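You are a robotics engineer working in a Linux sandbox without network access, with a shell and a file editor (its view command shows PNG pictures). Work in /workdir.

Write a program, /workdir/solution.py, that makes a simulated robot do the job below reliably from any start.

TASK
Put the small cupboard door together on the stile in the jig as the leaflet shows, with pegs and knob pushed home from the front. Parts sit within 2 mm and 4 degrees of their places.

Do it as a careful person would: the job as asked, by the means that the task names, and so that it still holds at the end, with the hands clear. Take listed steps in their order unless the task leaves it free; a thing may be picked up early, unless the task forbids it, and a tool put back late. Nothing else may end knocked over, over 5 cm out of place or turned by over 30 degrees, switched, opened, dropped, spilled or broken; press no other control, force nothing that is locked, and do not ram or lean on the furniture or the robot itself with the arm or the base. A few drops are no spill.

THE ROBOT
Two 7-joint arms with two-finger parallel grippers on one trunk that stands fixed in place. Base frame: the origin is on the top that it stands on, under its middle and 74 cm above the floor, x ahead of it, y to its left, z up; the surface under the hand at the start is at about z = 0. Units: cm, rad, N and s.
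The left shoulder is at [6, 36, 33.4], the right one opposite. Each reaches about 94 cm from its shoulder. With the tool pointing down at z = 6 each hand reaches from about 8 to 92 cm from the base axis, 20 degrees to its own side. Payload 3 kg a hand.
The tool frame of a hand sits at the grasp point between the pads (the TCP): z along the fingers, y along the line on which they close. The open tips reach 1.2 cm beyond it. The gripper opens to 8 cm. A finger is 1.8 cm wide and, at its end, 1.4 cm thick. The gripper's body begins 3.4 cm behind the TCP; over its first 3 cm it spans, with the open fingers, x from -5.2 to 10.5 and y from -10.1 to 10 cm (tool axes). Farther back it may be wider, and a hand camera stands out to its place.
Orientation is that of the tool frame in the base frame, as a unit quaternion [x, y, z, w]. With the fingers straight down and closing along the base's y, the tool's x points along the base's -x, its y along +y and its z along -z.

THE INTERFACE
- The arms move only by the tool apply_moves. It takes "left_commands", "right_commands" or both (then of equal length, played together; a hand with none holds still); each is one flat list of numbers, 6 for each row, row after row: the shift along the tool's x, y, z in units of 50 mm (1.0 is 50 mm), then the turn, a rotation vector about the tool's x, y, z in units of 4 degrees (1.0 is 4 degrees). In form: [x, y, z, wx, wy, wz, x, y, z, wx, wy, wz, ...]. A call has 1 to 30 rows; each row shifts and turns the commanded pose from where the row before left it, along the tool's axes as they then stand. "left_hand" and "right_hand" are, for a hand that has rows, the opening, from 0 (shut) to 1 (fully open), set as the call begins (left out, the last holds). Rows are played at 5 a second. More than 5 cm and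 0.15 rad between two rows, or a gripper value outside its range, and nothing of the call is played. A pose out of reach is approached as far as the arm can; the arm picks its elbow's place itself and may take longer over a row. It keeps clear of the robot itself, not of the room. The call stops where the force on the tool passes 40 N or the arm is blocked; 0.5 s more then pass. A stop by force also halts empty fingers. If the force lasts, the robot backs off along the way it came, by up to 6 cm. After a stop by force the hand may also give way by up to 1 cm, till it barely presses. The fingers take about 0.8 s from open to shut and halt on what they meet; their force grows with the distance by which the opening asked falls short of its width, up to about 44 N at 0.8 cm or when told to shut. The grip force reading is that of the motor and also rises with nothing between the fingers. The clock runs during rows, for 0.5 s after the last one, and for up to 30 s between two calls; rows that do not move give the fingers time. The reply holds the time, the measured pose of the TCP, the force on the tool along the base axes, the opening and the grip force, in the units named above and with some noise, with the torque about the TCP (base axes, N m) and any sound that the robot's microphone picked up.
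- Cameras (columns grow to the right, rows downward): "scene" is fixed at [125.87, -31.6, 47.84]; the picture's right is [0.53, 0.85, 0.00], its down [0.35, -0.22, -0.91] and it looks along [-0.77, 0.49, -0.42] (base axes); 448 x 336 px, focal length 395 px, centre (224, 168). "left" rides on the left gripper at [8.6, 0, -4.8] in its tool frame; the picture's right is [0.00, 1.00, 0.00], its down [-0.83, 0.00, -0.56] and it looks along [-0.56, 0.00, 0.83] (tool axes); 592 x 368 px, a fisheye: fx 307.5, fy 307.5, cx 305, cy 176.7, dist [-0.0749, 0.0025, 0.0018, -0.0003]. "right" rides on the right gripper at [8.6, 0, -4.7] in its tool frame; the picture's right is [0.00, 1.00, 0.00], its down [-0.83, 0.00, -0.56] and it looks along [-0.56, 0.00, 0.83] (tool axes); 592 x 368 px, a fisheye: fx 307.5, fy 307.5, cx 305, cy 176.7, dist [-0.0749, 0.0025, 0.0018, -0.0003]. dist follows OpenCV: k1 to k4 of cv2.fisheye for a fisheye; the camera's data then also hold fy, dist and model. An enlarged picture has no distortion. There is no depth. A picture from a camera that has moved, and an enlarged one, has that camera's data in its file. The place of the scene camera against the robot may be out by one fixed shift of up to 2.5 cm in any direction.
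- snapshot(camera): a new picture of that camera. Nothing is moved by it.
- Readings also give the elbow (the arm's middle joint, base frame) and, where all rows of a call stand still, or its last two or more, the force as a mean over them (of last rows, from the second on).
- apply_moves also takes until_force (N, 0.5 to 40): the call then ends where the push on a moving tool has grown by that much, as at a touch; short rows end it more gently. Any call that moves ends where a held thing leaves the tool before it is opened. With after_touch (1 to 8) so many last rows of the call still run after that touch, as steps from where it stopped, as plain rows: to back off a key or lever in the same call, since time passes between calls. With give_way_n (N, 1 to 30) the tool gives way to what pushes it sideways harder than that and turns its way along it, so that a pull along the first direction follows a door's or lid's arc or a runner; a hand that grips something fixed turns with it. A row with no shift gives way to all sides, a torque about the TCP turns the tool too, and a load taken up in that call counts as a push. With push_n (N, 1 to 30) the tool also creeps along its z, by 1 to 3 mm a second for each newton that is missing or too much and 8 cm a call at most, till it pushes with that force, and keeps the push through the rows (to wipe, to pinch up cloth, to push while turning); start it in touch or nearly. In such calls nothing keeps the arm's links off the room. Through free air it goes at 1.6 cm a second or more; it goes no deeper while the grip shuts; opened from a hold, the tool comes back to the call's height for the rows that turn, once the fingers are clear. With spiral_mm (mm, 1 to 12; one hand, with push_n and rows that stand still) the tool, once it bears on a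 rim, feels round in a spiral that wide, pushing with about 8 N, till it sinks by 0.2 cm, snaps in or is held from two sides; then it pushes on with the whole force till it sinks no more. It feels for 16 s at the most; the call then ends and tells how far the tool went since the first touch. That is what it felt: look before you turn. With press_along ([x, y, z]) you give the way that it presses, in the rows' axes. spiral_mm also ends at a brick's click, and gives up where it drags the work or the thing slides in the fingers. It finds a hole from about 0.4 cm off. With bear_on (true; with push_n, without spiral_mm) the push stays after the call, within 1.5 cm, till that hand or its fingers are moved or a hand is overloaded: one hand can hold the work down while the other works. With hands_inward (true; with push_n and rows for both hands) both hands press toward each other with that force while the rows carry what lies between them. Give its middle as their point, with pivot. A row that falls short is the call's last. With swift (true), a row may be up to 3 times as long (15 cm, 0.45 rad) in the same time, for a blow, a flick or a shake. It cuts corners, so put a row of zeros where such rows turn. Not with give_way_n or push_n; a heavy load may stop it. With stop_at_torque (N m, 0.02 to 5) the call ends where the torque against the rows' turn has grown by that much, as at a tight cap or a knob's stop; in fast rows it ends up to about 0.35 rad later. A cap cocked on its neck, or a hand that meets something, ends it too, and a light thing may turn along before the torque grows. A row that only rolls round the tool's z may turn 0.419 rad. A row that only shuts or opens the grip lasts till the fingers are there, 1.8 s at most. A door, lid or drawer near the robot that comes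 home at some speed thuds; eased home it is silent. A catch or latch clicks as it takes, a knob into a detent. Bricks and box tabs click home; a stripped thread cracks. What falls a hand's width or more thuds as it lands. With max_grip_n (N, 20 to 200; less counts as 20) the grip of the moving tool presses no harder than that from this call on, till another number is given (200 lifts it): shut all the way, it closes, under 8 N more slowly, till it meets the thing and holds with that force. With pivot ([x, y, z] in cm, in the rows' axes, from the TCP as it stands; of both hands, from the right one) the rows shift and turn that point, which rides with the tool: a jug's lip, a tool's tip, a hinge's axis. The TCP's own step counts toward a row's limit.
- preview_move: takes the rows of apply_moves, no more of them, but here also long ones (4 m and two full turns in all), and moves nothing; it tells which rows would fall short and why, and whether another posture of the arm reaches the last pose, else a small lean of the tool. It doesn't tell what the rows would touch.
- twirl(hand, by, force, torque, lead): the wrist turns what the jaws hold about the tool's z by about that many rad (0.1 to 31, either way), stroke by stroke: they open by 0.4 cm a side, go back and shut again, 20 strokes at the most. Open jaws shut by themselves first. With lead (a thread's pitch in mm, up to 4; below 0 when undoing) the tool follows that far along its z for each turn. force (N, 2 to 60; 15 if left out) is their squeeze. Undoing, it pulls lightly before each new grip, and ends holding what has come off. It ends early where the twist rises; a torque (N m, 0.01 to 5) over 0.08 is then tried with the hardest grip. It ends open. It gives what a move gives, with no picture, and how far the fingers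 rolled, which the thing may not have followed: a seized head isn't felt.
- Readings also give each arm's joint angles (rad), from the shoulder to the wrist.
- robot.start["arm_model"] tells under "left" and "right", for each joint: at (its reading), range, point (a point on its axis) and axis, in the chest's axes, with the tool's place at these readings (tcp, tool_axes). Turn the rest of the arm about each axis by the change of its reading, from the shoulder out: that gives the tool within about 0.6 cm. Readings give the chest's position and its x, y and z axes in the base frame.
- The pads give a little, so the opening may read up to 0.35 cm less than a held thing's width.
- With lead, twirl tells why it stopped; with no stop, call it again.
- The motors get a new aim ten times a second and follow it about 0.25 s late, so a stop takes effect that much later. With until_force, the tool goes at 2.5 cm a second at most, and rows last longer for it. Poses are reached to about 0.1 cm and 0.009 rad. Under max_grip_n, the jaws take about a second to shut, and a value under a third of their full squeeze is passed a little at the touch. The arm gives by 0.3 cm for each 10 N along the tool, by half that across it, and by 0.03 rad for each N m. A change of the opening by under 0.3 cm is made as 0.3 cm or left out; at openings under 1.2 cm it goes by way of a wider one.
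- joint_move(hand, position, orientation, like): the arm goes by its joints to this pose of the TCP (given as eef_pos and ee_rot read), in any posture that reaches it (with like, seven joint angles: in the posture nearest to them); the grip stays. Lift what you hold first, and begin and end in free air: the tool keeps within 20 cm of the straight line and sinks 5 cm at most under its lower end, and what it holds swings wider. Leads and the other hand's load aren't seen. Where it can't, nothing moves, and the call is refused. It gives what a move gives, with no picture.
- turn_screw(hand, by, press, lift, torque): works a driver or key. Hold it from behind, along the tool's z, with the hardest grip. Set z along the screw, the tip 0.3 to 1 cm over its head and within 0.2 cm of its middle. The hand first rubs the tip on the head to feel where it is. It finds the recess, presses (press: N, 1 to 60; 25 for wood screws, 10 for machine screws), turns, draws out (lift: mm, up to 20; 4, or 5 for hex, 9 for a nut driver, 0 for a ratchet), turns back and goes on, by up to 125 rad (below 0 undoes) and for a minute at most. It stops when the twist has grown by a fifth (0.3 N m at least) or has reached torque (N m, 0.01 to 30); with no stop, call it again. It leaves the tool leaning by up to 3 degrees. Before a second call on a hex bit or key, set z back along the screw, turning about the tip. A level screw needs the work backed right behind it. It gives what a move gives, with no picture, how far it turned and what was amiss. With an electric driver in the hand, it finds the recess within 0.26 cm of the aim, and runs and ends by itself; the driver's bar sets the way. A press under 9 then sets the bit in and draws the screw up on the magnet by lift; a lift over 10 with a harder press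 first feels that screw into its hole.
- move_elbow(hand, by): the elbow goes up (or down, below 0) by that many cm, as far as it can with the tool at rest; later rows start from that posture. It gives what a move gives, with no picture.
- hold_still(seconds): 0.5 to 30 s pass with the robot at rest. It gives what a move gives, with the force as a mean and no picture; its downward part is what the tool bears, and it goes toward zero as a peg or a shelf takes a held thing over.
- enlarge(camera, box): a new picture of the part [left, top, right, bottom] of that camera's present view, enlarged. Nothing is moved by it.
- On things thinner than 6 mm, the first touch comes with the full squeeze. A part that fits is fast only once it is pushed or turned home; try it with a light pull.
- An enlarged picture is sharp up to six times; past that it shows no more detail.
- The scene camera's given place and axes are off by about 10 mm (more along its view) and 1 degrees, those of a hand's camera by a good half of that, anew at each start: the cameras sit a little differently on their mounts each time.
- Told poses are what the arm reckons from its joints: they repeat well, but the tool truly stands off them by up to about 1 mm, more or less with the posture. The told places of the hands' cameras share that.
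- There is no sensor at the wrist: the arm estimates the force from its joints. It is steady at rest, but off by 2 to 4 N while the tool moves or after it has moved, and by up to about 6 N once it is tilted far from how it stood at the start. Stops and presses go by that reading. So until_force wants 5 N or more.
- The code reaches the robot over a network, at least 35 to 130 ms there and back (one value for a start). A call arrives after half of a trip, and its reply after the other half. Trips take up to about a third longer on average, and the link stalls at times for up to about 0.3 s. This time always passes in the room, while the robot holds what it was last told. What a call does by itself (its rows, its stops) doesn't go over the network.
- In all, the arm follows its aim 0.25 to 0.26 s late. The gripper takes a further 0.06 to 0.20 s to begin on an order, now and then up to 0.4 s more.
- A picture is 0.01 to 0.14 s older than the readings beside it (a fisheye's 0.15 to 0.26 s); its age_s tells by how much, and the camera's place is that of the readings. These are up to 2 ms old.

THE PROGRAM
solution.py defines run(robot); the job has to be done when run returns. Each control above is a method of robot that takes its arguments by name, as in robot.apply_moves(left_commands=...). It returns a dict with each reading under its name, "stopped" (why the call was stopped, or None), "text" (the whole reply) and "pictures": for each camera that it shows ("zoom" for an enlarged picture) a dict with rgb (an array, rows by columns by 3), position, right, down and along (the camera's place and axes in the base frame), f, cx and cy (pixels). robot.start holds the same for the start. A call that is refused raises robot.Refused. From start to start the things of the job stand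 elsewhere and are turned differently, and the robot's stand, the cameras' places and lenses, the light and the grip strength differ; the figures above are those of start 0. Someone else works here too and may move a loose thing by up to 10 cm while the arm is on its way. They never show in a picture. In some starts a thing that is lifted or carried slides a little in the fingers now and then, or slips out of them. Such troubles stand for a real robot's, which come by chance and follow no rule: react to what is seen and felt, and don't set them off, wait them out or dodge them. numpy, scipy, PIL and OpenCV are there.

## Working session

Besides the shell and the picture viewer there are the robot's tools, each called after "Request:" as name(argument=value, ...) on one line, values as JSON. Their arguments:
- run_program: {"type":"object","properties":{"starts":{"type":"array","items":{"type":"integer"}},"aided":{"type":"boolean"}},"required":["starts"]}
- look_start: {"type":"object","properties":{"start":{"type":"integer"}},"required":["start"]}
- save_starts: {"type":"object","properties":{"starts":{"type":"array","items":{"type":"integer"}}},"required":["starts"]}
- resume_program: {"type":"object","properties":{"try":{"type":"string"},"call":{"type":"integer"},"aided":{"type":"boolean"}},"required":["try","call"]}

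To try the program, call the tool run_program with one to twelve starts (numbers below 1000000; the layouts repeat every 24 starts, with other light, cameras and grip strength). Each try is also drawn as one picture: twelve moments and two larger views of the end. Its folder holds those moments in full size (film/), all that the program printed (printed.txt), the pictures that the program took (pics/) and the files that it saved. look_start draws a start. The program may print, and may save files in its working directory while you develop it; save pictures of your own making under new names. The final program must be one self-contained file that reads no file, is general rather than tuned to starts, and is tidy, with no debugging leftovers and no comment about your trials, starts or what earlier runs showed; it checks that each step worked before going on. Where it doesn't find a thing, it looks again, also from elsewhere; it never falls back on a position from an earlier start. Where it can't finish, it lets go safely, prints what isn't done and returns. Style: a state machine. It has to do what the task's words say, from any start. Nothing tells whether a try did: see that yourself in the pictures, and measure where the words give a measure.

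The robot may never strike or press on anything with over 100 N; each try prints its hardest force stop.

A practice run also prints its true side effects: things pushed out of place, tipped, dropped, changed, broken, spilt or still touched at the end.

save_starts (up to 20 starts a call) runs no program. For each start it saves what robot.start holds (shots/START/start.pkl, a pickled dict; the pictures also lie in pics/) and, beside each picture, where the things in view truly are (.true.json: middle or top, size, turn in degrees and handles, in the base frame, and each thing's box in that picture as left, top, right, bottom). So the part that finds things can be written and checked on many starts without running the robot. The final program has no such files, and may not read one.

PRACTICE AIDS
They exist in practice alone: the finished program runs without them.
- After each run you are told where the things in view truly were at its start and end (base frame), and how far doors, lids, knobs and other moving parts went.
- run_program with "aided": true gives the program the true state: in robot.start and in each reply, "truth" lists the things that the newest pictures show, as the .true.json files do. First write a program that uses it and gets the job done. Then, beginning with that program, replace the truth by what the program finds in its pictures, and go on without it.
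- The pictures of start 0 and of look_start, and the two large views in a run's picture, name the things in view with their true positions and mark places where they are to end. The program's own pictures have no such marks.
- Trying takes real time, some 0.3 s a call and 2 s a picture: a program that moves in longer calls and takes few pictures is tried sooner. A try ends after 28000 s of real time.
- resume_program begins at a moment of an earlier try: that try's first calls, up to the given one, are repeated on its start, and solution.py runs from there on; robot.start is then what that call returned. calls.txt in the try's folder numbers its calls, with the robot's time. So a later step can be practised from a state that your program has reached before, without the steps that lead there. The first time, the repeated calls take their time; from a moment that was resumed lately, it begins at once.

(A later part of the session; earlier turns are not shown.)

```bash
cd /workdir; cat src/g_grips.py
```

```text
# ----------------------------------------------------------------------------
# Ways to hold each kind of part, and the choice among them
# ----------------------------------------------------------------------------
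TIP = 1.2      # how far the fingertips reach beyond the tool's origin
SURE, FAIR, ROUGH = range(3)


class Grips:
    """Tool poses in a part's frame that close on one width, each with a cost.

    Only sure grips serve to put a part in. Fair ones, being shallow or skewed, serve to lay it elsewhere
    or to hand it over, and rough ones to get a fallen pin out into the open.
    """

    def __init__(self, shape, width, rows, grade=SURE):
        held = np.array([row[0] @ flip for row in rows for flip in (np.eye(4), turn(Z, math.pi))])
        costs = np.repeat([row[1] for row in rows], 2)
        keep = HAND.gaps(held, shape.boxes) > 0.25
        self.width, self.grade, self.tools, self.costs = width, grade, held[keep], costs[keep]


def pinch(closing, angle, at):
    """The tool at a point, closing along one axis and turned about it from pointing down."""
    return shift(*at) @ turn(closing, angle) @ frame(-Z, closing, (0, 0, 0))


def rail_grips():
    wide, flat, skewed, tenon = [], [], [], []
    for angle in np.arange(0, 360, 15) * DEG:
        side = np.sign(round(math.sin(angle), 3))
        for z, back in itertools.product((-3.8, -2, 0, 2, 3.8), (0, 0.45, 0.7) if side else (0,)):
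            cost = 0.5 * back + 0.03 * z * z
            wide.append((pinch(X, angle, (0, -side * back, z)), cost))
            flat.append((pinch(Y, angle, (side * 1.4 * back, 0, z)), cost))
    for side, roll in itertools.product((-1, 1), np.array([-24, -16, -11, -6, 0, 6, 11, 16, 24]) * DEG):
        for rows, closing, up, top, half, spots, bites in (
                (skewed, X, Y, 1.0, 1.6, (-3.8, -2, 0, 2, 3.8), (0.5, 0.75, 1.1)),
                (skewed, Y, X, 1.6, 1.0, (-3.8, -2, 0, 2, 3.8), (0.6, 1.1)),
                (tenon, X, Y, 0.4, 1.0, (-6.0, 6.0), (0.5, 0.75))):
            for z, bite in itertools.product(spots, bites):
                height = top - bite + TIP * math.cos(roll) - half * math.sin(abs(roll))
                taken = turn(Z, roll) @ frame(-side * up, closing, (0, 0, 0))
                rows.append((moved(taken, side * height * up + z * Z), 0.03 * z * z + 4 * abs(roll) + 2 / bite, 2 * half))
    return [Grips(RAIL, 3.2, wide), Grips(RAIL, 2.0, flat)] + [
        Grips(RAIL, width, [row[:2] for row in skewed + tenon if row[2] == width], FAIR) for width in (2.0, 3.2)]


def overhand(closing, up, spots, tilts, beyond):
    """Grips on either face across up, whose foremost corner reaches so far beyond the part's middle."""
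    rows = []
    for side, spot, tilt in grid((-1, 1), spots, np.array(tilts) * DEG):
        height = TIP * math.cos(tilt) + 0.9 * abs(math.sin(tilt)) - beyond
        taken = turn(closing, tilt) @ frame(-side * up, closing, (0, 0, 0))
        rows.append((moved(taken, side * height * up + spot * np.cross(closing, up)), 2 + abs(tilt) + 0.2 * abs(spot)))
    return rows


def panel_grips():
    def rows(turns, heights):
        return [(turn(Y, a * DEG) @ pinch(Y, angle, (x, 0, z)), abs(angle) + 0.4 * abs(x) + z - heights[0])
                for a, x, z, angle in grid(turns, (-1, 0, 1), heights, np.arange(-30, 31, 10) * DEG)]

    return [Grips(PANEL, 1.3, rows((0, 180), (3, 3.6))), Grips(PANEL, 1.3, rows((90, 270), (2, 2.6)), FAIR),
            Grips(PANEL, 7.9, overhand(X, Y, (-3.5, -2, 2, 3.5), (-30, -15, 0, 15, 30), 0.4), FAIR)]


def stile_grips():
    spots, tilts = (-12, -9, -6, 6, 9, 12), range(-60, 61, 20)
    return [Grips(KNOB_STILE, 2.0, [(pinch(Y, math.pi + a, (x, 0, -0.4)), abs(a) + 0.2 * abs(x))
                                    for x, a in grid((-3, 0, 3), np.arange(-30, 31, 15) * DEG)]),
            Grips(KNOB_STILE, 2.0, overhand(Y, Z, spots, tilts, 0.6), FAIR),
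            Grips(KNOB_STILE, 3.2, overhand(Z, Y, spots, tilts, 0.65), FAIR)]


def edgewise(tilt):
    """The tool leaning toward +y, with the fingers' foremost edge along x through the origin."""
    return pinch(X, tilt, (0, -0.9 * math.cos(tilt) - TIP * math.sin(tilt), TIP * math.cos(tilt) - 0.9 * math.sin(tilt)))


def pin_grips(shape, width, middle, slope):
    """In a sure grip the fingers' foremost edge stays behind the shoulder, a little beyond the axis.

    The slope is that of the pin's axis where it lies on a flat top.
    """
    behind = [(turn(Y, roll) @ shift(0, middle, -max(0.15, 0.45 - 1.4 * tilt)) @ edgewise(tilt), 0.0)
              for roll, tilt in grid(range(0, 360, 15), (0, 10, 20, 30, 35, 40, 50, 60)) * DEG]
    head = shape.edges[:, 0, 1].min()
    across = [(pinch(X, 0, (0, head + 0.7 + y, TIP - 0.22)), 1 + abs(y)) for y in (-0.75, 0, 0.7)]
    endwise = [(shift(y=SHANK) @ turn(X, droop) @ pinch(Y, 0, (x, (head - SHANK) / 2, TIP - 0.33 + 0.8 * droop)), 2 + abs(x))
               for x, droop in grid((-0.5, 0, 0.5), (0, 0.23))]

    def skewed(closing, up, at, skews, beyond):
        rows = overhand(closing, up, (-0.5, 0, 0.5), (-50, -30, 0, 30, 50), beyond)
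        return [(at @ turn(up, skew * DEG) @ tool, cost + (up is Z) * abs(skew) / 20)
                for skew in skews for tool, cost in rows[len(rows) // 2:]]

    lying = skewed(X, Z, shift(y=head + 0.7) @ turn(X, slope), range(-45, 46, 15), 0.45)
    standing = skewed(X, Y, shift(y=head + 0.7), range(0, 180, 15), 0.45)
    lengthwise = skewed(Y, Z, shift(y=(head + SHANK) / 2) @ turn(X, slope), range(-30, 31, 15), 0.45)
    return [Grips(shape, width, behind), Grips(shape, width, across, FAIR), Grips(shape, SHANK - head, endwise, FAIR),
            Grips(shape, width, lying + standing, ROUGH), Grips(shape, SHANK - head, lengthwise, ROUGH)]


class Part(Body):
    """A loose part of the door."""

    KINDS = {"stile": (KNOB_STILE, stile_grips()), "panel": (PANEL, panel_grips()), "rail": (RAIL, rail_grips()),
             "knob": (KNOB, pin_grips(KNOB, 2.2, -0.5, 0.23)), "peg": (PEG, pin_grips(PEG, 1.3, 0.0, 0.0))}

    def __init__(self, kind, place, base=None):
        shape, self.grips = self.KINDS[kind]
        super().__init__(kind, shape, place, base)
        self.slot, self.rest = None, place     # its slot in the door, and where on the board it was last at rest
        self.grooves = np.zeros(2)            # evidence of a groove on a rail's -x and +x side
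        self.moves = 0                        # how often it has been laid elsewhere
        self.failures = []                    # the arms and tool poses with which it could not be taken

    @property
    def is_pin(self):
        return self.kind in ("peg", "knob")

    @property
    def bottom(self):
        """The height of its lowest corner."""
        boxes = self.boxes
        return (boxes.poses[:, 2, 3] - (np.abs(boxes.poses[:, 2, :3]) * boxes.halves).sum(axis=1)).min()

    def mistrust(self, arm, tools):
        """A cost for grips that are like those that failed."""
        return sum((used is arm) * (0.4 + 1.5 * (norm(tools[:, :3, :3] - tool[:3, :3], axis=(1, 2)) < 0.3))
                   for used, tool in self.failures)


BACK = 7.0     # how far behind a grip the hand starts and ends
LIFT = 6.0     # how far a part is lifted
Hold = collections.namedtuple("Hold", "cost width gap tool sure")
Plan = collections.namedtuple("Plan", "cost arm hold target q_pick q_place")


def room_along(shell, tools, obstacles, *paths):
    """The least clearance of the shell at the poses and on straight paths from them."""
    room = shell.gaps(tools, obstacles)
    for path, share in itertools.product(paths, (0.2, 0.5, 1.0)):
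        live = room > -0.4
        poses = tools[live].copy()
        poses[:, :3, 3] += share * np.broadcast_to(path, (len(tools), 3))[live]
        room[live] = np.minimum(room[live], shell.gaps(poses, obstacles))
    return room


def postures_along(rig, arm, tools, paths, obstacles):
    """For each tool pose, the posture at the end of its first path and how awkward it is (inf if out of reach)."""
    q, cost = rig.reachable(arm, tools, Boxes(), obstacles, 0.0, 6)
    cost += 0.05 * norm(q - arm.q, axis=1)
    for path in paths[::-1]:
        goals = tools.copy()
        goals[:, :3, 3] += path
        outer, ok = arm.chain.solve(goals, q, 12)
        ok &= (arm.chain.room(outer) > 0.12) & (outer[:, 3] > 0.55)
        cost[~(ok & (rig.clearance(arm, outer, Boxes(), obstacles) > 0))] = np.inf
    return outer, cost


def straddling(width):
    """Tool poses, against the grip, by which the fingers get round a part that is nearly as wide as they open.

    One finger comes down beside the part and nudges it along, while the other swings down behind it.
    """
    tip = shift(0, -4, TIP)
    steps = ((-0.5, -0.2), (0.2, -0.2), (0.7, 0)) if width > 7.5 else ((0, 0),)
    return [shift(y=along) @ tip @ turn(X, lean) @ inv(tip) for along, lean in steps]


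def holds_for(rig, part, worst):
    """The ways, down to the worst grade, to take the part where it lies; none if another part lies on it."""
    holds, obstacles = [], rig.all_but(part)
    others = boxes_of([b for b in rig.bodies if isinstance(b, Part) and b is not part])
    if room_along(part.shape.boxes, moved(part.pose, 0.5 * Z)[None], others, LIFT * Z)[0] < -0.3:
        return holds
    for grips in part.grips:
        left = np.full(len(grips.costs), grips.grade <= worst)
        for spare, extra in ((2.2, 0), (1.4, 0.3), (0.8, 0.8)):
            gap = min(8.0, grips.width + spare)
            picks = part.pose @ grips.tools[left]
            shell = sum(((HAND.grown(0.25) + fingers(gap)).at(m) for m in straddling(grips.width)[::2]), Boxes())
            room = room_along(shell, picks, obstacles, -BACK * picks[:, :3, 2], LIFT * Z)
            room[fingers(grips.width + spare).gaps(grips.tools[left], part.shape.boxes) < 0.15] = 0
            for k, free in zip(np.nonzero(left)[0], room):
                if free > 0.12:
                    cost = grips.costs[k] + extra + 1.5 * max(0.4 - free, 0)
                    holds.append(Hold(cost, grips.width, gap, grips.tools[k], grips.grade == SURE))
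                    left[k] = False
    return holds


def choose(rig, part, targets, arrival, liking=None, worst=SURE):
    """The best plan that takes the part to one of the target poses, the last stretch being arrival; or None.

    liking gives a further cost from the tool poses and the targets.
    """
    obstacles, held = rig.all_but(part), part.base in rig.arms
    holds = [part.base.hold._replace(tool=inv(part.place))] if held else holds_for(rig, part, worst)
    if not holds or not len(targets):
        return None
    h, t = grid(range(len(holds)), range(len(targets))).astype(int).T
    targets = np.asarray(targets)
    picks = (part.pose @ np.array([hold.tool for hold in holds]))[h]
    places = targets[t] @ np.array([hold.tool for hold in holds])[h]
    widths, costs = np.array([(hold.width, hold.cost) for hold in holds])[h].T
    costs += liking(places, targets[t]) if liking else 0
    for width in set(widths):
        live = (widths == width) & (places[:, 2, 2] < 0.3) & np.isfinite(costs)
        room = room_along(HAND.grown(0.25) + fingers(width + 0.9), places[live], obstacles,
                          -BACK * places[live, :3, 2], -arrival)
        costs[live] += np.where(room > 0.05, 1.5 * np.maximum(0.4 - room, 0), np.inf)
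    order = [k for k in np.argsort(costs) if np.isfinite(costs[k]) and places[k, 2, 2] < 0.3]
    best = None
    for first in range(0, min(len(order), 600), 50):
        batch = order[first:first + 50]
        if best and costs[batch[0]] + 0.8 > best.cost:
            break
        for arm in [part.base] if held else rig.arms:
            q_pick, one = np.tile(arm.q, (len(batch), 1)), 0
            if not held:
                q_pick, one = postures_along(rig, arm, picks[batch], [-BACK * picks[batch, :3, 2], LIFT * Z], obstacles)
                one += part.mistrust(arm, inv(part.pose) @ picks[batch])
            q_place, two = postures_along(rig, arm, places[batch], [-arrival, -BACK * places[batch, :3, 2]], obstacles)
            total = costs[batch] + one + two + 0.1 * norm(q_pick - q_place, axis=1)
            k = total.argmin()
            if total[k] < (best.cost if best else np.inf):
                best = Plan(total[k], arm, holds[h[batch[k]]], targets[t[batch[k]]], q_pick[k], q_place[k])
    return best


MEETING = (52, 0, 40)


def relay_room(part, given):
    """For each of the part's sure grips, how far it keeps from a hand that holds the part at the given pose."""
    grips, hand = part.grips[0], HAND + fingers(8.0) + fingers(4.0)
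    hand = sum((hand.at(given @ shift(z=-share * BACK)) for share in (0, 0.5, 1)), Boxes())
    return room_along(HAND + fingers(grips.width + 2.2), grips.tools, hand, -BACK * grips.tools[:, :3, 2])


def choose_lift(rig, part):
    """A plan, with no target, to lift the part anyhow so that the other hand can take it over; or None."""
    def liking(tools, targets):
        room = np.array([relay_room(part, given).max() for given in inv(targets) @ tools])
        return np.where(room > 0.8, -0.5 * np.minimum(room, 3), np.inf)

    plan = choose(rig, part, [moved(part.pose, LIFT * Z)], -Z, liking, FAIR)
    return plan and plan._replace(target=None)


def choose_relay(rig, giver):
    """A plan for the other hand to take the held part over in the air, with a sure grip; or None.

    Its target is where the part is held out, and q_place the posture that holds it there.
    """
    part, taker = giver.load, rig.other(giver)
    grips, given, obstacles = part.grips[0], inv(part.place), rig.all_but(part)
    room = relay_room(part, given)
    costs, plans = grips.costs - 0.7 * np.minimum(room, 3.5), []
    poses = shift(*MEETING) @ twist(np.pad(Rotation.random(1500, 2).as_rotvec(), ((0, 0), (3, 0))))
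    for k in [k for k in np.argsort(costs) if room[k] > 0.8][:6]:
        gives, takes = poses @ given, poses @ grips.tools[k]
        ease = np.minimum(*(tools[:, :3, 2] @ unit([0.4, -np.sign(arm.chain.points[0, 1]), -0.6])
                            for arm, tools in ((giver, gives), (taker, takes))))
        best = np.argsort(-ease)[:40]
        q_give, one = postures_along(rig, giver, gives[best], [-BACK * gives[best, :3, 2]], obstacles)
        q_give, _ = giver.chain.solve(gives[best], q_give)
        q_take, two = postures_along(rig, taker, takes[best], [-BACK * takes[best, :3, 2]], obstacles)
        for n in np.argsort(one + two)[:8]:
            if (np.isfinite(one[n] + two[n]) and rig.clearance(giver, q_give[n], rig.shell(giver), obstacles)[0] > 2
                    and rig.clearance(taker, q_take[n], HAND, giver.limbs(q_give[n]))[0] > 2):
                hold = Hold(0, grips.width, grips.width + 2.2, grips.tools[k], True)
                plans.append(Plan(costs[k] + one[n] + two[n], taker, hold, poses[best[n]], q_take[n], q_give[n]))
    return min(plans, key=lambda plan: plan.cost, default=None)


def free_spots(rig, board, rail):
    """Poses of a rail lying flat on the board with room for a leaning hand, the roomiest and nearest first."""
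    obstacles = rig.all_but(rail)
    obstacles = obstacles.only(obstacles.poses[:, 2, 3] + obstacles.halves[:, 2] > DECK + 0.5)
    places = grid(np.arange(-33, 22, 1.5), np.arange(-14, 15, 2), np.arange(0, 180, 15) * DEG)
    spots = board.pose @ on_table(places) @ shift(z=DECK + 1) @ turn(X, 90 * DEG)
    spots = spots[(RAIL.boxes.gaps(spots, obstacles) > 1.2) & (norm(spots[:, :3, 3] - rail.middle, axis=1) > 3)]
    ends = np.stack([carry(inv(board.pose), (spots @ shift(z=z))[:, :3, 3]) for z in (-3, 3)])
    spots = spots[(np.abs(ends[..., :2]) < [34, 15.5]).all(axis=(0, 2))]
    room = np.zeros(len(spots))
    for grip in (pinch(X, -60 * DEG, (0, 0.7, 0)), pinch(X, -120 * DEG, (0, 0.7, 0)) @ turn(Z, math.pi)):
        room += np.clip((HAND + fingers(5.4)).gaps(spots @ grip, obstacles), -0.2, 1.0)
    order = np.argsort(0.02 * norm(spots[:, :3, 3] - rail.middle, axis=1) - room)
    chosen = []
    for spot in spots[order[room[order] > 0.3]]:
        if len(chosen) < 8 and all(norm(spot[:3, 3] - c[:3, 3]) > 5 or abs(spot[:3, 2] @ c[:3, 2]) < 0.8 for c in chosen):
            chosen.append(spot)
    return chosen


def open_spots(board, pin):
    """Poses over the bare board, before the jig, from which a pin that is let go comes to lie on its side."""
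    head = shift(y=-0.7 - pin.shape.edges[:, 0, 1].min())
    spots = [board.pose @ shift(x, -9, DECK + 1.6) @ turn(Z, heading * DEG) @ turn(X, pitch * DEG) @ turn(Y, roll * DEG) @ head
             for x, heading, pitch, roll in grid((-5, 5), range(0, 360, 90), (0, 30), range(0, 360, 45))]
    return [spot for spot in spots if norm(spot[:3, 3] - pin.middle) > 3]


Slide = collections.namedtuple("Slide", "cost arm tool way path q")
STATIONS = np.arange(1, 21) * 1.5     # lengths along the path of a pushed part
STAND_OFF = 0.6                       # how far behind the part the fingers come down


def pushed_paths(reach, size):
    """Paths, a bend and then a line, on which a part keeps flat against a narrow pusher: (paths, stations, 4, 4).

    The push goes along y, on a face that lies so far behind the middle; size is the distance of the part's corners.
    """
    lead = 0.65 * size ** 2 / reach
    bend = min(2.1 / size ** 2, 0.45 / lead)
    total, far = grid(np.arange(-45, 46, 7.5) * DEG, STATIONS).T
    angle = np.minimum(bend * far, np.abs(total))
    line = far - angle / bend
    aside, ahead = (1 - np.cos(angle)) / bend + line * np.sin(angle), np.sin(angle) / bend + line * np.cos(angle)
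    steps = on_table(np.column_stack([-np.sign(total) * aside, ahead, np.sign(total) * angle]))
    return (shift(y=lead) @ steps @ shift(y=-lead)).reshape(-1, len(STATIONS), 4, 4)


def pushers(edge):
    """Tool poses, with costs, in which the shut fingers reach a little below an edge and push it along y."""
    for heading, tilt, lean in grid(range(0, 360, 90), (0, 8, 16), (0, -12, 12)) * DEG:
        tool = turn(X, -tilt) @ turn(Y, lean) @ turn(Z, heading) @ frame(-Z, Y, (0, 0, 0))
        tips = carry(tool, grid(both(0.9), both(1.4), [TIP]))
        yield moved(tool, edge - (tips[:, 0].mean(), tips[:, 1].max(), tips[:, 2].min() + 0.45)), 2 * (tilt + abs(lean))


def choose_slide(rig, board, part):
    """A plan to push a lying part from behind, with the shut fingers, to where it can be taken; or None.

    Tool, way and path are given in the frame of the part as it lies.
    """
    obstacles, start, boxes, shell = rig.all_but(part), levelled(part.pose), part.shape.boxes, HAND + fingers(0)
    halves = np.abs(part.shape.edges[:12, 0]).max(axis=0)
    level, length = np.abs(start[2, :3]).argmax(), halves.argmax()
    if abs(part.pose[2, level]) < 0.98 or level == length or part.bottom > DECK + 0.6:
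        return None
    half, up, lengthwise = halves[level], np.sign(start[2, level]) * np.eye(3)[level], np.eye(3)[length]
    across = np.cross(up, lengthwise)
    walls = obstacles.only(obstacles.poses[:, 2, 3] + obstacles.halves[:, 2] > start[2, 3] - half + 0.5)
    hand = HAND + fingers(2 * halves @ np.abs(across) + 2.2)
    grips = [frame(-up, side * across, (1.45 - half) * up + spot * halves[length] * lengthwise)
             for side in (-1, 1) for spot in (-0.5, 0, 0.5)]

    def borne(poses):
        spots = [(poses @ shift(*s * lengthwise))[:, :3, 3] for s in (-2.5, 2.5)]
        ground = [35, 17] if start[2, 3] - half > DECK / 2 else [50, 34]
        return np.minimum(ground - np.abs(carry(inv(board.pose), spots)[..., :2]), 1.5).min(axis=(0, 2))

    free, firm, offers = boxes.gaps(start[None], walls)[0], borne(start[None])[0], []
    for way in (lengthwise, -lengthwise, across, -across):
        behind, reach = frame(up, way, (0, 0, 0)), halves @ np.abs(way)
        paths = behind @ pushed_paths(reach, norm(halves * (1 - np.abs(up)))) @ inv(behind)
        poses, far = start @ paths.reshape(-1, 4, 4), np.tile(STATIONS, len(paths))
        clear = (boxes.gaps(poses, walls) > np.minimum(0.6, free - 0.15 + 0.03 * far)) & (borne(poses) > min(1.0, firm - 0.1))
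        room = np.sum([np.clip(hand.gaps(poses @ grip, walls), 0, 0.6) for grip in grips], axis=0)
        costs = np.where(room > 1.1, 0.1 * far + 2 * norm(rotvec(inv(start) @ poses), axis=1) - room, np.inf)
        for tool, cost in pushers(np.array([0, -reach, half])):
            tool, live = behind @ tool, clear.copy()
            first = start @ moved(tool, -STAND_OFF * way)
            if room_along(shell, first[None], obstacles, -BACK * first[:3, 2])[0] > 0.3:
                live[live] = shell.gaps(poses[live] @ tool, obstacles) > 0.3
                live = np.logical_and.accumulate(live.reshape(len(paths), -1), axis=1)
                totals = np.where(live, costs.reshape(live.shape) + cost, np.inf)
                offers += [(row.min(), tool, way, path[:row.argmin() + 1]) for row, path in zip(totals, paths)]
    plans = []
    for cost, tool, way, path in sorted(offers, key=lambda offer: offer[0])[:60]:
        if cost + 0.8 >= min((plan.cost for plan in plans), default=np.inf):
            break
        first = start @ moved(tool, -STAND_OFF * way)
        for arm in rig.arms:
            q, awkward = postures_along(rig, arm, first[None], [-BACK * first[:3, 2]], obstacles)
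            along, ok = arm.chain.solve(start @ path @ tool, np.repeat(q, len(path), axis=0), 20)
            ok &= (arm.chain.room(along) > 0.12) & (rig.clearance(arm, along, Boxes(), obstacles) > 0)
            if np.isfinite(awkward[0]) and ok.all():
                plans.append(Slide(cost + awkward[0], arm, tool, way, path, q[0]))
    return min(plans, key=lambda plan: plan.cost, default=None)
```

```bash
cd /workdir; sed -n 1,290p src/j_job.py
```

```text
# ----------------------------------------------------------------------------
# The job
# ----------------------------------------------------------------------------
State = enum.Enum("State", "SURVEY SEARCH SORT CHOOSE SLIDE TAKE HAND_OVER LAY_DOWN INSERT VERIFY PRESS "
                           "CHECK RECOVER GIVE_UP FINISH END")
HOME = 0.12          # a part that stands out by less than this is home
TOLERANCE = 0.19     # and by less than this, once more pushing brings nothing
HOLDING = 8          # the least squeeze (N) of fingers that hold something
RELAYED = ("stile", "panel")     # the kinds that are large enough to go from hand to hand
PATIENCE = 45        # the effort that one part may take: 1 for each fresh choice, 2 for each setback


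class Job:
    """The state machine. Each state is the method of its name, which returns the next state."""

    def __init__(self, robot):
        self.rig = Rig(robot)
        self.bench = Bench(self.rig)
        self.slot = self.part = self.plan = self.helper = None
        self.state, self.trouble = State.SURVEY, Trouble("no way was found")
        self.efforts, self.tries, self.checks = collections.Counter(), 0, 0

    def run(self):
        while self.state is not State.END:
            log("---", self.state.name) if self.state.name not in "CHOOSE TAKE INSERT VERIFY" else None  # DBG
            checkpoint(self) if self.state.name in "CHOOSE CHECK" else None  # DBG
            try:
                self.state = getattr(self, self.state.name.lower())()
            except Exception as trouble:
                log(__import__('traceback').format_exc()) if not isinstance(trouble, Trouble) else None  # DBG
                log("!!! trouble in", self.state.name, trouble)  # DBG
                self.trouble, self.rig.unseen = trouble, Boxes()
                self.state = (State.FINISH if self.state is State.GIVE_UP
                              else State.RECOVER if self.may_spend(2) else State.GIVE_UP)

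    def may_spend(self, effort):
        """Count the effort against the present stage of the work. Tells whether there is patience left."""
        stage = sum(slot.done for slot in self.bench.slots)
        self.efforts[stage] += effort
        return self.efforts[stage] <= PATIENCE

    # -- finding -------------------------------------------------------------
    def survey(self):
        if not self.bench.survey():
            raise Trouble("the board does not show clearly")
        return State.CHOOSE

    def search(self):
        """Look for what is lost. A rail that lies on something unknown is first taken off it."""
        bench = self.bench
        near = bench.lost[0].near
        cover = next((rail for rail in bench.loose("rail") if rail.bottom > DECK + 1), None)
        if cover and near is None:
            bench.lost[0].near = cover.middle
            self.rig.unseen = Boxes.span(both(10, cover.middle[0]), both(10, cover.middle[1]), (0, cover.bottom))
            return self.make_room([cover])
        bench.reset()
        bench.search(carry(bench.home, self.rig.rng.uniform((-35, -15, 0), (25, 20, 0))) if near is None else near)
        if bench.lost:
            bench.lost[0].near = None
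            bench.survey()
        if bench.lost:
            raise Trouble(f"a {bench.lost[0].kind} is not to be found")
        return State.CHOOSE

    def sort(self):
        """Tell the middle rail from the end rails, and their grooved sides, by looking at the sides."""
        bench = self.bench
        rails = [b for b in bench.bodies if b.kind == "rail"]
        for rail, side in itertools.product(bench.loose("rail"), (-1, 1)):
            if sort_rails(rails)[2] < 1.9 and abs(rail.grooves[int(side > 0)]) < 0.7 and not bench.read_side(rail, side):
                bench.lose(rail, rail.middle)
                bench.views = []
                return State.SEARCH
        if bench.views:
            bench.calibrate()
        middle, ends, lead = sort_rails(rails)
        log("lead", lead)  # DBG
        if lead < 0.7:
            doubtful = min(bench.loose("rail"), key=lambda rail: np.abs(rail.grooves).sum() + rail.moves / 2)
            doubtful.grooves /= 2
            return self.make_room([doubtful])
        middle.shape = MIDDLE_RAIL
        for rail, side in ends.items():
            rail.shape = END_RAIL
            if side == 0:
                rail.place, rail.grooves = rail.place @ turn(Z, math.pi), rail.grooves[::-1]
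        return State.CHOOSE

    # -- planning ------------------------------------------------------------
    def plan_for(self, part, slot):
        def liking(tools, targets):
            """A hand is better whose camera looks down, at the leading end, and into the place."""
            tips = np.einsum("nba,nb->na", tools[:, :3, :3], targets[:, :3, 3] + slot.lead * slot.way - tools[:, :3, 3])
            sight = unit(carry(inv(CAMERA_MOUNT), tips))
            into = np.einsum("nab,nb->na", (tools @ CAMERA_MOUNT)[:, :3, :3], sight) @ slot.way
            return (3 * np.maximum(np.arccos(sight[:, 2]) - 0.4, 0) + 5 * np.maximum(0.5 - into, 0)
                    + 10 * np.maximum(into - 0.9, 0) * slot.is_pin + 2 * (tools[:, 2, 0] > 0.5))

        place = moved(slot.pose, -slot.is_pin * (0.9 if part.base in self.rig.arms else 0.3) * slot.way)
        return choose(self.rig, part, [place @ t for t in slot.turns], (slot.depth + 3.5) * slot.way, liking)

    def errands(self):
        """The best order for what comes next, as slot, part and plan; all rails are thought through together."""
        bench = self.bench
        step = next(step for step in bench.steps if not all(slot.part for slot in step))
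        slots = [slot for slot in step if not slot.part]
        parts = [p for p in bench.loose(step[0].kind) if (p.shape is MIDDLE_RAIL) == (step[0].name == "middle rail")]
        orders = []
        for slot, part in itertools.product(slots if step[0].kind == "rail" else slots[:1], parts):
            orders.append([(slot, part, self.plan_for(part, slot))])
            if part.kind == "rail" and len(bench.loose("rail")) > 1:
                before = part.place
                slot.part, part.base, part.place = part, bench.hinge, slot.place
                orders[-1] += self.errands()
                slot.part, part.base, part.place = None, bench.board, before
        return min(orders, key=lambda order: sum(plan.cost if plan else 100 - k for k, (_, _, plan) in enumerate(order)))

    def choose(self):
        bench = self.bench
        if not self.may_spend(1):
            return State.GIVE_UP
        if not (bench.found and bench.track()):
            return State.SURVEY
        if any(arm.load for arm in self.rig.arms):
            return self.carry_on()
        self.tries = 0
        if bench.lost:
            return State.SEARCH
        if any(rail.shape is RAIL for rail in bench.loose("rail")):
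            return State.SORT
        self.slot = next((slot for slot in bench.slots if slot.part and not slot.done), None)
        if self.slot:
            return State.VERIFY
        if all(slot.done for slot in bench.slots):
            return State.CHECK
        errands = self.errands()
        awkward = [part for _, part, plan in errands if plan is None]
        if awkward and awkward[0].kind in RELAYED:
            self.slot, self.part, _ = errands[0]
            self.plan = choose_lift(self.rig, self.part)
            if self.plan:
                return State.TAKE
        if awkward:
            try:
                return self.make_room(awkward if awkward[0].kind == "rail" else bench.loose(awkward[0].kind))
            except Trouble:
                if errands[0][2] is None:
                    raise
        self.slot, self.part, self.plan = errands[0]
        return State.TAKE

    def carry_on(self):
        """With a part in the hand: try its place again, or get a fresh grip by the other hand or by laying it down."""
        again, lay = self.slot and self.plan_for(self.part, self.slot), None
        if self.part.kind in RELAYED and (not (again and self.part.base.hold.sure) or self.tries >= 4):
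            self.plan = choose_relay(self.rig, self.part.base)
            if self.plan:
                return State.HAND_OVER
        if not again or self.tries >= 4:
            lay = self.plan_to_lay(self.part)
        if not (again or lay):
            raise Trouble(f"no place to lay the {self.part.kind} down")
        self.slot, self.plan = (None, lay) if lay else (self.slot, again)
        return State.LAY_DOWN if lay else State.INSERT

    def resting_places(self, part):
        bench = self.bench
        if part.kind == "rail":
            return [spot @ t for spot in free_spots(self.rig, bench.board, part) for t in HALF_TURNS]
        taken = [b.middle for b in bench.loose() if b is not part or part.kind != "stile"]
        racks = [bench.board.pose @ place for place in RACKS[part.kind]]
        turns = next(slot.turns for slot in bench.slots if slot.kind == part.kind)
        return [rack @ t for rack in racks if all(norm(rack[:3, 3] - m) > 2.5 for m in taken) for t in turns]

    def plan_to_lay(self, part):
        """A plan to lay the part where it is easy to take, or None.

        Failing that, a pin is laid on the open board, and a part in the hand is put back as it was taken.
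        """
        rig, board = self.rig, self.bench.board
        plan = choose(rig, part, self.resting_places(part), -LIFT * Z, worst=FAIR)
        if not plan and part.is_pin:
            plan = choose(rig, part, open_spots(board, part), -LIFT * Z, worst=ROUGH)
        if not plan and part.base in rig.arms:
            plan = choose(rig, part, [board.pose @ part.rest @ part.base.hold.tool @ part.place], -LIFT * Z)
        return plan

    def make_room(self, parts):
        """Plan to lay or slide one of the parts, or else a rail next to one, to where it is easy to take."""
        bench = self.bench
        neighbours = [rail for rail in bench.loose("rail") if rail not in parts
                      and any(rail.boxes.gaps(np.eye(4)[None], part.boxes)[0] < 3 for part in parts)]
        self.slot = None
        for self.part in sorted(parts + neighbours, key=lambda part: part.moves // 2):
            if self.part.moves >= 6:
                continue
            lay, slide = self.plan_to_lay(self.part), None
            if self.part.kind in RELAYED + ("rail",) and not (lay and (lay.hold.sure or self.part.moves % 2)):
                slide = choose_slide(self.rig, bench.board, self.part)
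            if lay or slide:
                self.plan = slide or lay
                self.part.moves += 1
                return State.SLIDE if slide else State.TAKE
        raise Trouble(f"no hand can get at the {parts[0].kind}")

    # -- handling ------------------------------------------------------------
    def approach(self, arm, part, q, gap):
        """Bring the hand before the part and look at it once more. Tells whether it is there."""
        rig = self.rig
        rig.jaws(arm, gap)
        rig.bring(arm, q)
        before = part.pose
        if not self.bench.refit(part, arm):
            self.bench.lose(part, part.middle)
            return False
        far, angle = apart(before, part.pose)
        return far < 0.8 and (angle < 0.12 or part.is_pin)

    def slide(self):
        """Come down behind a lying part with the shut fingers and push it along."""
        rig, part, plan, arm = self.rig, self.part, self.plan, self.plan.arm
        log("=====", "slide", arm.name, untwist(part.place), untwist(part.place @ plan.path[-1]), (part.pose @ plan.tool)[2, :3])  # DBG
        if not self.approach(arm, part, plan.q, 0):
            return State.CHOOSE
        start, behind = levelled(part.pose), moved(plan.tool, -STAND_OFF * plan.way)
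        rig.settle(arm, start @ behind @ shift(z=-1.2))
        rig.glide(arm, start @ behind, 0.3, until_force=5)
        if apart(arm.pose, start @ behind)[0] > 0.35:
            raise Trouble(f"the fingers did not get down behind the {part.kind}")
        marks = [arm.aim, start @ plan.tool, *start @ plan.path @ plan.tool]
        rig.play(arm, np.vstack([rig.rows(a, b, 0.6) for a, b in zip(marks, marks[1:])]), until_force=8)
        log("slid", arm.force, apart(arm.pose, marks[-1]))  # DBG
        reached = levelled(arm.pose @ inv(plan.tool))
        part.pose = moved(reached, (part.middle[2] - reached[2, 3]) * Z)
        rig.glide(arm, moved(reached @ behind, 0.2 * Z), 0.6)
        rig.glide(arm, arm.aim @ shift(z=-BACK))
        if not self.bench.refit(part, arm, 3.0, 0.5):
            self.bench.lose(part, part.middle)
        return State.CHOOSE

    def grasp(self, arm, part, hold, before):
        """Go from so far before the grip to it, and shut the fingers on the part."""
        rig, way_in = self.rig, part.pose @ hold.tool @ straddling(hold.width)
        rig.settle(arm, moved(way_in[0], before))
        if not all(rig.glide(arm, goal, 0.5, until_force=9) for goal in way_in):
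            raise Trouble(f"the hand met something on its way to the {part.kind}")
        rig.jaws(arm, 0)
        log("shut", arm.gap, hold.width, arm.force, arm.squeeze)  # DBG
        if abs(arm.gap + 0.08 - hold.width) > (0.25 if hold.sure else 0.45) or arm.squeeze < HOLDING:
            raise Trouble(f"the fingers missed the {part.kind}")
        part.base, part.place = arm, inv(hold.tool)
        arm.load, arm.hold = part, hold

    def take(self):
        rig, part, arm, hold = self.rig, self.part, self.plan.arm, self.plan.hold
        F = inv(self.bench.board.pose) @ (part.pose if self.plan.target is None else self.plan.target) @ hold.tool  # DBG
        log("=====", self.slot.name if self.slot else "lay " + part.kind, arm.name, round(self.plan.cost, 1), hold.sure, "x", F[:3, 0], "z", F[:3, 2], "at", F[:3, 3])  # DBG
        try:
            if not self.approach(arm, part, self.plan.q_pick, hold.gap):
                return State.CHOOSE
            part.rest = part.place
            self.grasp(arm, part, hold, -3.5 * (part.pose @ hold.tool)[:3, 2])
        except Trouble:
            part.failures.append((arm, hold.tool))
            raise
        if not rig.glide(arm, moved(arm.pose, LIFT * Z), 1.0):
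            raise Trouble(f"the {part.kind} did not come up")
        return State.CHOOSE if self.plan.target is None else State.INSERT if self.slot else State.LAY_DOWN

    def hand_over(self):
        """Hold the part out in the air, and take it over with the other hand."""
        rig, part, plan, taker, giver = self.rig, self.part, self.plan, self.plan.arm, self.part.base
        rig.jaws(taker, plan.hold.gap)
        rig.bring(giver, plan.q_place)
        self.feel_load(giver)
        if not self.bench.see_held(giver, [giver, None]):
            raise Trouble(f"the {part.kind} does not show in the hand")
        grip = part.pose @ plan.hold.tool
        rig.travel(taker, taker.chain.solve(grip @ shift(z=-BACK), plan.q_pick)[0][0])
        if not self.bench.see_held(giver, [taker, giver]):
            raise Trouble(f"the {part.kind} does not show between the hands")
        self.grasp(taker, part, plan.hold, -3.5 * (part.pose @ plan.hold.tool)[:3, 2])
        self.let_go(giver, taker)
        rig.park(giver)
        self.tries = 0
        return State.CHOOSE
```

```bash
cd /workdir; sed -n 290,575p src/j_job.py; cat dev/t62.py; cat dev/stop.py
```

```text
    def let_go(self, arm, base):
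        """Ease off any push, open the fingers and draw the hand back."""
        if apart(arm.aim, arm.pose)[0] > 0.15:
            self.rig.glide(arm, arm.pose, 0.3)
        self.rig.jaws(arm, arm.gap + 0.9)
        arm.load.ride(base)
        arm.load = None
        self.rig.glide(arm, arm.aim @ shift(z=-BACK))

    def lay_down(self):
        rig, bench, part, arm, target = self.rig, self.bench, self.part, self.plan.arm, self.plan.target
        rig.bring(arm, self.plan.q_place)
        self.feel_load(arm)
        target = inv(bench.board.pose) @ target
        bench.measure(arm, bench.look(arm, around(part)), bench.board.pose @ target)
        goal = bench.board.pose @ target @ inv(part.place)
        rig.settle(arm, moved(goal, (3.2 if part.kind == "panel" else 1.2) * Z))
        rig.glide(arm, moved(goal, -0.4 * Z), 0.3, until_force=6)
        if abs(arm.middle[2] - goal[2, 3]) > 0.6 and self.tries < 6:
            raise Trouble(f"the {part.kind} did not come to rest")
        self.let_go(arm, bench.board)
        part.place = target
        if not bench.refit(part, arm, 1.5, 0.3):
            bench.lose(part, part.middle)
        return State.CHOOSE

    def feel_load(self, arm):
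        if arm.gap < 0.3 or arm.squeeze < HOLDING:
            raise Trouble(f"the {self.part.kind} left the fingers")
        if abs(arm.gap - arm.hold.width) > 0.5:
            arm.hold = arm.hold._replace(width=arm.gap, sure=False)

    def tool_for(self, ahead):
        """The tool's pose with the held part so far before its place."""
        slot, part = self.slot, self.part
        return moved(slot.nearest(part.pose, slot.pose), -ahead * slot.way) @ inv(part.place)

    def gauge(self, arm, earlier=()):
        """Measure the held part against its place. Gives the new views."""
        slot, part, bench = self.slot, self.part, self.bench
        self.feel_load(arm)
        window = CORNERS * slot.window @ bench.hinge.pose[:3, :3].T
        tip = part.middle + min(slot.lead, (slot.mouth - part.middle) @ slot.way) * slot.way
        views = bench.look(arm, np.vstack([tip + window, slot.mouth + window]), self.helper)
        held, door = bench.measure(arm, views, shift(*slot.mouth), earlier)
        if door < 0.6:
            bench.found = self.tries < 1
            raise Trouble("the door is not where it was")
        if held < 0.45:
            raise Trouble(f"the {part.kind} does not show in the hand")
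        return views

    def left_to_go(self, arm):
        return (self.tool_for(0)[:3, 3] - arm.middle) @ self.slot.way

    def push(self, arm, aim, force, step=0.3):
        """Push the held part on till so much is left or the force is reached. Gives what is left."""
        way = self.slot.way
        self.rig.glide(arm, moved(arm.aim, (self.tool_for(aim) - arm.aim)[:3, 3] @ way * way), step, until_force=force)
        self.feel_load(arm)
        left = self.left_to_go(arm)
        log("pushed", force, "left", round(left, 3), arm.force @ self.bench.hinge.pose[:3, :3], (arm.middle - self.tool_for(left)[:3, 3]) @ self.bench.hinge.pose[:3, :3])  # DBG
        return left

    def feel_in(self, arm):
        """Let the held part, which bears on a rim, feel round for its way in."""
        reply = self.rig.play(arm, np.zeros((3, 6)), push_n=10, spiral_mm=3.5,
                              press_along=(self.slot.way @ arm.pose[:3, :3]).tolist())
        log("spiral", reply["text"].split("\n")[-1][:200])  # DBG

    def enter(self, arm):
        """Push the held part in gently, and see that it has truly entered. Gives what is left."""
        slot, part = self.slot, self.part
        enough = 0.3 if part.kind == "panel" else 1.26 if slot.is_pin else slot.depth - 0.45
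        aim, force = 0.8 if slot.is_pin else -0.4, 7 if slot.pinched else 10
        left = self.push(arm, aim, force)
        if left > enough and self.tries and not slot.pinched:
            self.feel_in(arm)
            left = self.push(arm, aim, force)
        if left < enough:
            held = part.place
            self.gauge(arm)
            left = self.left_to_go(arm)
            off, angle = apart(self.tool_for(left) @ part.place, part.pose)
            log("entered", round(left, 2), round(off, 2), round(angle, 3))  # DBG
            part.place = held if slot.is_pin else part.place
            if left < enough + 0.15 and off < 1.0 and angle < 0.4:
                return left
        raise Trouble(f"the {part.kind} does not go in")

    def drive_home(self, arm, left):
        """Push harder on the held part, which has entered, and let go of it."""
        slot, part = self.slot, self.part
        for force, aim in slot.pushes:
            if left > max(1.5 * aim, 0.08):
                left = self.push(arm, aim, force, 0.15)
        if left > (1.4 if slot.is_pin else 0.4):
            raise Trouble(f"the {part.kind} does not go home")
        slot.part, part.slot = part, slot
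        slot.plan = self.plan._replace(hold=arm.hold) if arm.hold.sure else self.plan
        self.let_go(arm, self.bench.hinge)
        return State.PRESS if slot.is_pin else State.VERIFY

    def insert(self):
        rig, bench, slot, arm = self.rig, self.bench, self.slot, self.plan.arm
        self.feel_load(arm)
        if apart(arm.pose, self.tool_for(slot.depth + 2))[0] > 1:
            rig.bring(arm, self.plan.q_place)
        bench.reset()
        rig.settle(arm, moved(self.tool_for(slot.depth + 2), bench.hinge.pose[:3, :3] @ slot.aside))
        self.feel_load(arm)
        way_in = [self.tool_for(ahead) for ahead in np.linspace(slot.depth + 0.6, 0, 4)]
        self.helper = bench.post_helper(arm, slot, way_in + [way_in[-1] @ shift(z=-BACK)])
        views = self.gauge(arm)
        if room_along(HAND + fingers(arm.gap), self.tool_for(0.9 * slot.is_pin)[None], rig.all_but(self.part),
                      -slot.depth * slot.way)[0] < -0.1:
            raise Trouble(f"the {self.part.kind} has slid too far in the fingers")
        rig.settle(arm, self.tool_for(slot.depth + 0.7))
        self.gauge(arm, views)
        rig.settle(arm, self.tool_for(slot.depth + 0.4))
        if slot.kind == "panel" and self.push(arm, slot.depth - 2.0, 10) > slot.depth - 1.7:
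            raise Trouble("the panel does not pass between the tenons")
        return self.drive_home(arm, self.enter(arm))

    def verify(self):
        slot, bench = self.slot, self.bench
        if not bench.track():
            return State.SURVEY
        out = bench.inspect(slot)
        if out is None and slot.is_pin and slot.presses < 2:
            return State.PRESS
        if out is None:
            bench.lose(slot.part, slot.part.middle)
            raise Trouble(f"the {slot.name} is not in its place")
        if out > (HOME if slot.presses < 2 else TOLERANCE):
            return State.PRESS
        slot.done = True
        return State.CHOOSE

    def press(self):
        """Bring home a part that stands out: pinch or poke a pin, take hold of any other and push again."""
        rig, slot, part = self.rig, self.slot, self.slot.part
        slot.presses += 1
        if slot.presses > 5:
            self.trouble = Trouble(f"the {slot.name} does not go home")
            return State.GIVE_UP
        if slot.is_pin:
            if not self.bench.track():
                return State.SURVEY
            (self.pinch_home if slot.pinched else self.poke_home)(-part.shape.edges[:, 0, 1].min())
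            part.pose = slot.nearest(part.pose, slot.pose)
            return State.VERIFY
        self.part, self.plan = part, slot.plan
        arm, hold = self.plan.arm, self.plan.hold
        rig.jaws(arm, hold.width + 0.9)
        rig.bring(arm, self.plan.q_place)
        if self.bench.standing_out(slot, self.bench.look(arm, around(part, 2.0))) is None:
            return State.VERIFY
        target = inv(self.bench.home) @ self.plan.target
        part.pose = moved(self.bench.board.pose @ target, part.middle - (self.bench.board.pose @ target)[:3, 3])
        self.grasp(arm, part, hold, -3 * slot.way)
        slot.part = part.slot = None
        return self.drive_home(arm, slot.depth)

    def reach_pin(self, tools, costs, gap):
        """Bring a hand to the best of the tool poses, which are given against the slot's place. Gives the arm."""
        rig, slot, tools = self.rig, self.slot, np.array(tools)
        poses, plans = slot.pose @ tools, []
        backs = -BACK * poses[:, :3, 2]
        free = room_along(HAND.grown(0.25) + fingers(gap), poses, rig.all_but(slot.part), backs) > 0.05
        for arm in rig.arms:
            q, awkward = postures_along(rig, arm, poses, [backs], rig.all_but(arm))
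            plans += zip(np.where(free, costs + awkward, np.inf), itertools.repeat(arm), q, tools)
        cost, arm, q, tool = min(plans, key=lambda plan: plan[0])
        if not np.isfinite(cost):
            raise Trouble(f"no hand reaches the {slot.name}")
        rig.jaws(arm, gap)
        rig.bring(arm, q)
        if self.bench.align(self.bench.look(arm, carry(slot.pose, CORNERS * [5, 4, 3])), slot.pose) < 0.45:
            raise Trouble("the door does not show clearly")
        rig.settle(arm, slot.pose @ tool @ shift(z=-4))
        if not rig.glide(arm, slot.pose @ tool, 0.5, until_force=9):
            raise Trouble(f"the hand met something at the {slot.name}")
        return arm

    def pinch_home(self, head):
        """Squeeze a pin, whose head is so long, and its stile together."""
        rig, slot, width = self.rig, self.slot, head + 2.0
        over = shift(0, 2 - width / 2, 0) @ turn(X, math.pi * (slot.place[2, 2] < 0))
        ways = grid((0, -0.3, 0.3), (-1, 1))
        arm = self.reach_pin([over @ pinch(side * Y, lean, (0, 0, 0)) for lean, side in ways], abs(ways[:, 0]), width + 3.4)
        rig.jaws(arm, 0)
        rig.read(rig.robot.hold_still(seconds=0.7))
        log("pinched", arm.name, arm.gap, width, arm.force @ self.bench.hinge.pose[:3, :3])  # DBG
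        there = arm.gap > width - 0.5
        rig.jaws(arm, width + 2.0)
        rig.glide(arm, arm.aim @ shift(z=-BACK))
        if not there:
            self.bench.lose(slot.part, slot.part.middle)
            raise Trouble(f"the {slot.name} is not in its hole")

    def poke_home(self, head):
        """Push on the end of a pin, whose head is so long, with the edge of the shut fingers."""
        rig, slot = self.rig, self.slot
        ways = grid(np.array([35, 40, 45, 50, 60]) * DEG, (0, math.pi))
        tools = [shift(y=-head - 2) @ edgewise(tilt) @ turn(Z, flip) for tilt, flip in ways]
        arm = self.reach_pin(tools, abs(ways[:, 0] - 45 * DEG), 0)
        start, force = arm.aim, 1 + 7 * slot.presses
        rig.glide(arm, moved(start, (2.1 + 0.04 * force) * slot.way), 0.15, until_force=force)
        log("poked", arm.name, (arm.middle - start[:3, 3]) @ self.bench.hinge.pose[:3, :3], arm.force @ self.bench.hinge.pose[:3, :3])  # DBG
        rig.glide(arm, start, 0.7)
        rig.glide(arm, start @ shift(z=-BACK))

    def check(self):
        """Look over the whole door once more; a part that does not show in its place is looked at closely."""
        self.checks += 1
        doubtful = self.bench.review() if self.checks < 3 else []
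        for slot in doubtful:
            slot.done = False
        return State.CHOOSE if doubtful else State.FINISH

    # -- when something went wrong ---------------------------------------------
    def over_rest(self, part):
        return norm((part.middle - carry(self.bench.board.pose, part.rest[:3, 3]))[:2]) < 3

    def recover(self):
        """Find out what the hands hold, and draw them back. A part that slips as it is lifted is set down again."""
        rig, bench, slot = self.rig, self.bench, self.slot
        rig.read(rig.robot.hold_still(seconds=1.0))
        if isinstance(self.trouble, Knock):
            bench.found = False
        for arm in sorted(rig.arms, key=lambda arm: bool(arm.load)):
            part = arm.load
            if part and arm.squeeze < HOLDING:
                rig.jaws(arm, 0)
            if part and arm.gap < 0.3:
                if not self.over_rest(part):
                    bench.lose(part, part.middle)
                part.base, part.place, arm.load = bench.board, part.rest, None
            elif part and abs(arm.gap - arm.hold.width) > 0.5 and self.over_rest(part):
                rig.glide(arm, moved(arm.pose, -LIFT * Z), 0.4, until_force=5)
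                self.let_go(arm, bench.board)
                part.place = part.rest
            if arm.load:
                self.tries += 1
                if slot and apart(arm.pose, self.tool_for(slot.depth / 2))[0] < slot.depth / 2 + 1.5:
                    rig.glide(arm, moved(arm.aim, (self.left_to_go(arm) - slot.depth - 2) * slot.way), 0.6)
                elif rig.clearance(arm, arm.q, rig.shell(arm), rig.obstacles(arm))[0] < 1.5:
                    rig.glide(arm, moved(arm.pose, LIFT * Z), until_force=15)
            elif rig.clearance(arm, arm.q, rig.shell(arm), rig.obstacles(arm))[0] < 1.5:
                rig.jaws(arm, max(arm.gap + 0.9, arm.hold.width + 0.9 if part else 0))
                rig.glide(arm, arm.pose @ shift(z=-BACK), until_force=15)
        for arm in rig.arms:
            if not arm.load:
                with contextlib.suppress(Trouble):
                    rig.park(arm)
        return State.CHOOSE

    def give_up(self):
        """Put down what a hand still holds."""
        rig, part, self.slot = self.rig, self.part, None
        for arm in rig.arms:
            if arm.load:
                with contextlib.suppress(Trouble, rig.robot.Refused):
                    self.plan = self.plan_to_lay(part)
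                    if self.plan:
                        self.lay_down()
            if arm.load:
                rig.glide(arm, moved(arm.pose, -arm.middle[2] * Z), 0.5, until_force=6)
                self.let_go(arm, self.bench.board)
        return State.FINISH

    def finish(self):
        for arm in self.rig.arms:
                self.rig.park(arm)
        undone = [slot.name for slot in self.bench.slots if not slot.done]
        print(f"Not done: {', '.join(undone)} ({self.trouble})" if undone else "The door is together.")
        return State.END


def run(robot):
    (restored(robot) if robot.start["time"] > 1 else Job(robot)).run()  # DBG
    return  # DBG
    Job(robot).run()
exec(open('/workdir/dev/lib.py').read())
cks=pickle.load(open('dev/cks.pkl','rb'))
def show(P): a=P[:3,2]; return f'{P[:3,3].round(1)} yaw {(math.degrees(math.atan2(a[1],a[0]))+90)%180-90:.0f}'
for s in [0,3,4,5,6,7,8,9,11,14,15,17,20,21,22][int(sys.argv[1])::2]:
    job=load_ck(cks[s]); rig,bench=job.rig,job.bench; bench.reset()
    for slot,p,pl in job.errands():
        if pl is None:
            t=time.time(); sl=choose_slide(rig,bench.board,p); t=time.time()-t
            out=f'{s} {show(p.place)} {t:.1f}s'
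            if sl:
                T=inv(bench.board.pose)@p.pose@sl.tool; b=p.place; p.place=p.place@sl.path[-1]
                out+=f' -> {show(p.place)} {sl.arm.name} {sl.cost:.1f} way {sl.way} z {T[:3,2].round(2)} x {T[:3,0].round(2)} then'
                pl=job.plan_for(p,slot); lay=pl or job.plan_to_lay(p); out+=' direct' if pl else f' lay {lay and lay.hold.sure}'; p.place=b
            print(out,flush=True)


_choose = Job.choose
def _short_choose(self):
    state = _choose(self)
    if state is State.TAKE and self.slot and all(p for _, _, p in self.errands()):
        log("@@@ all rails can be taken")
        return State.END
    return state
Job.choose = _short_choose
```

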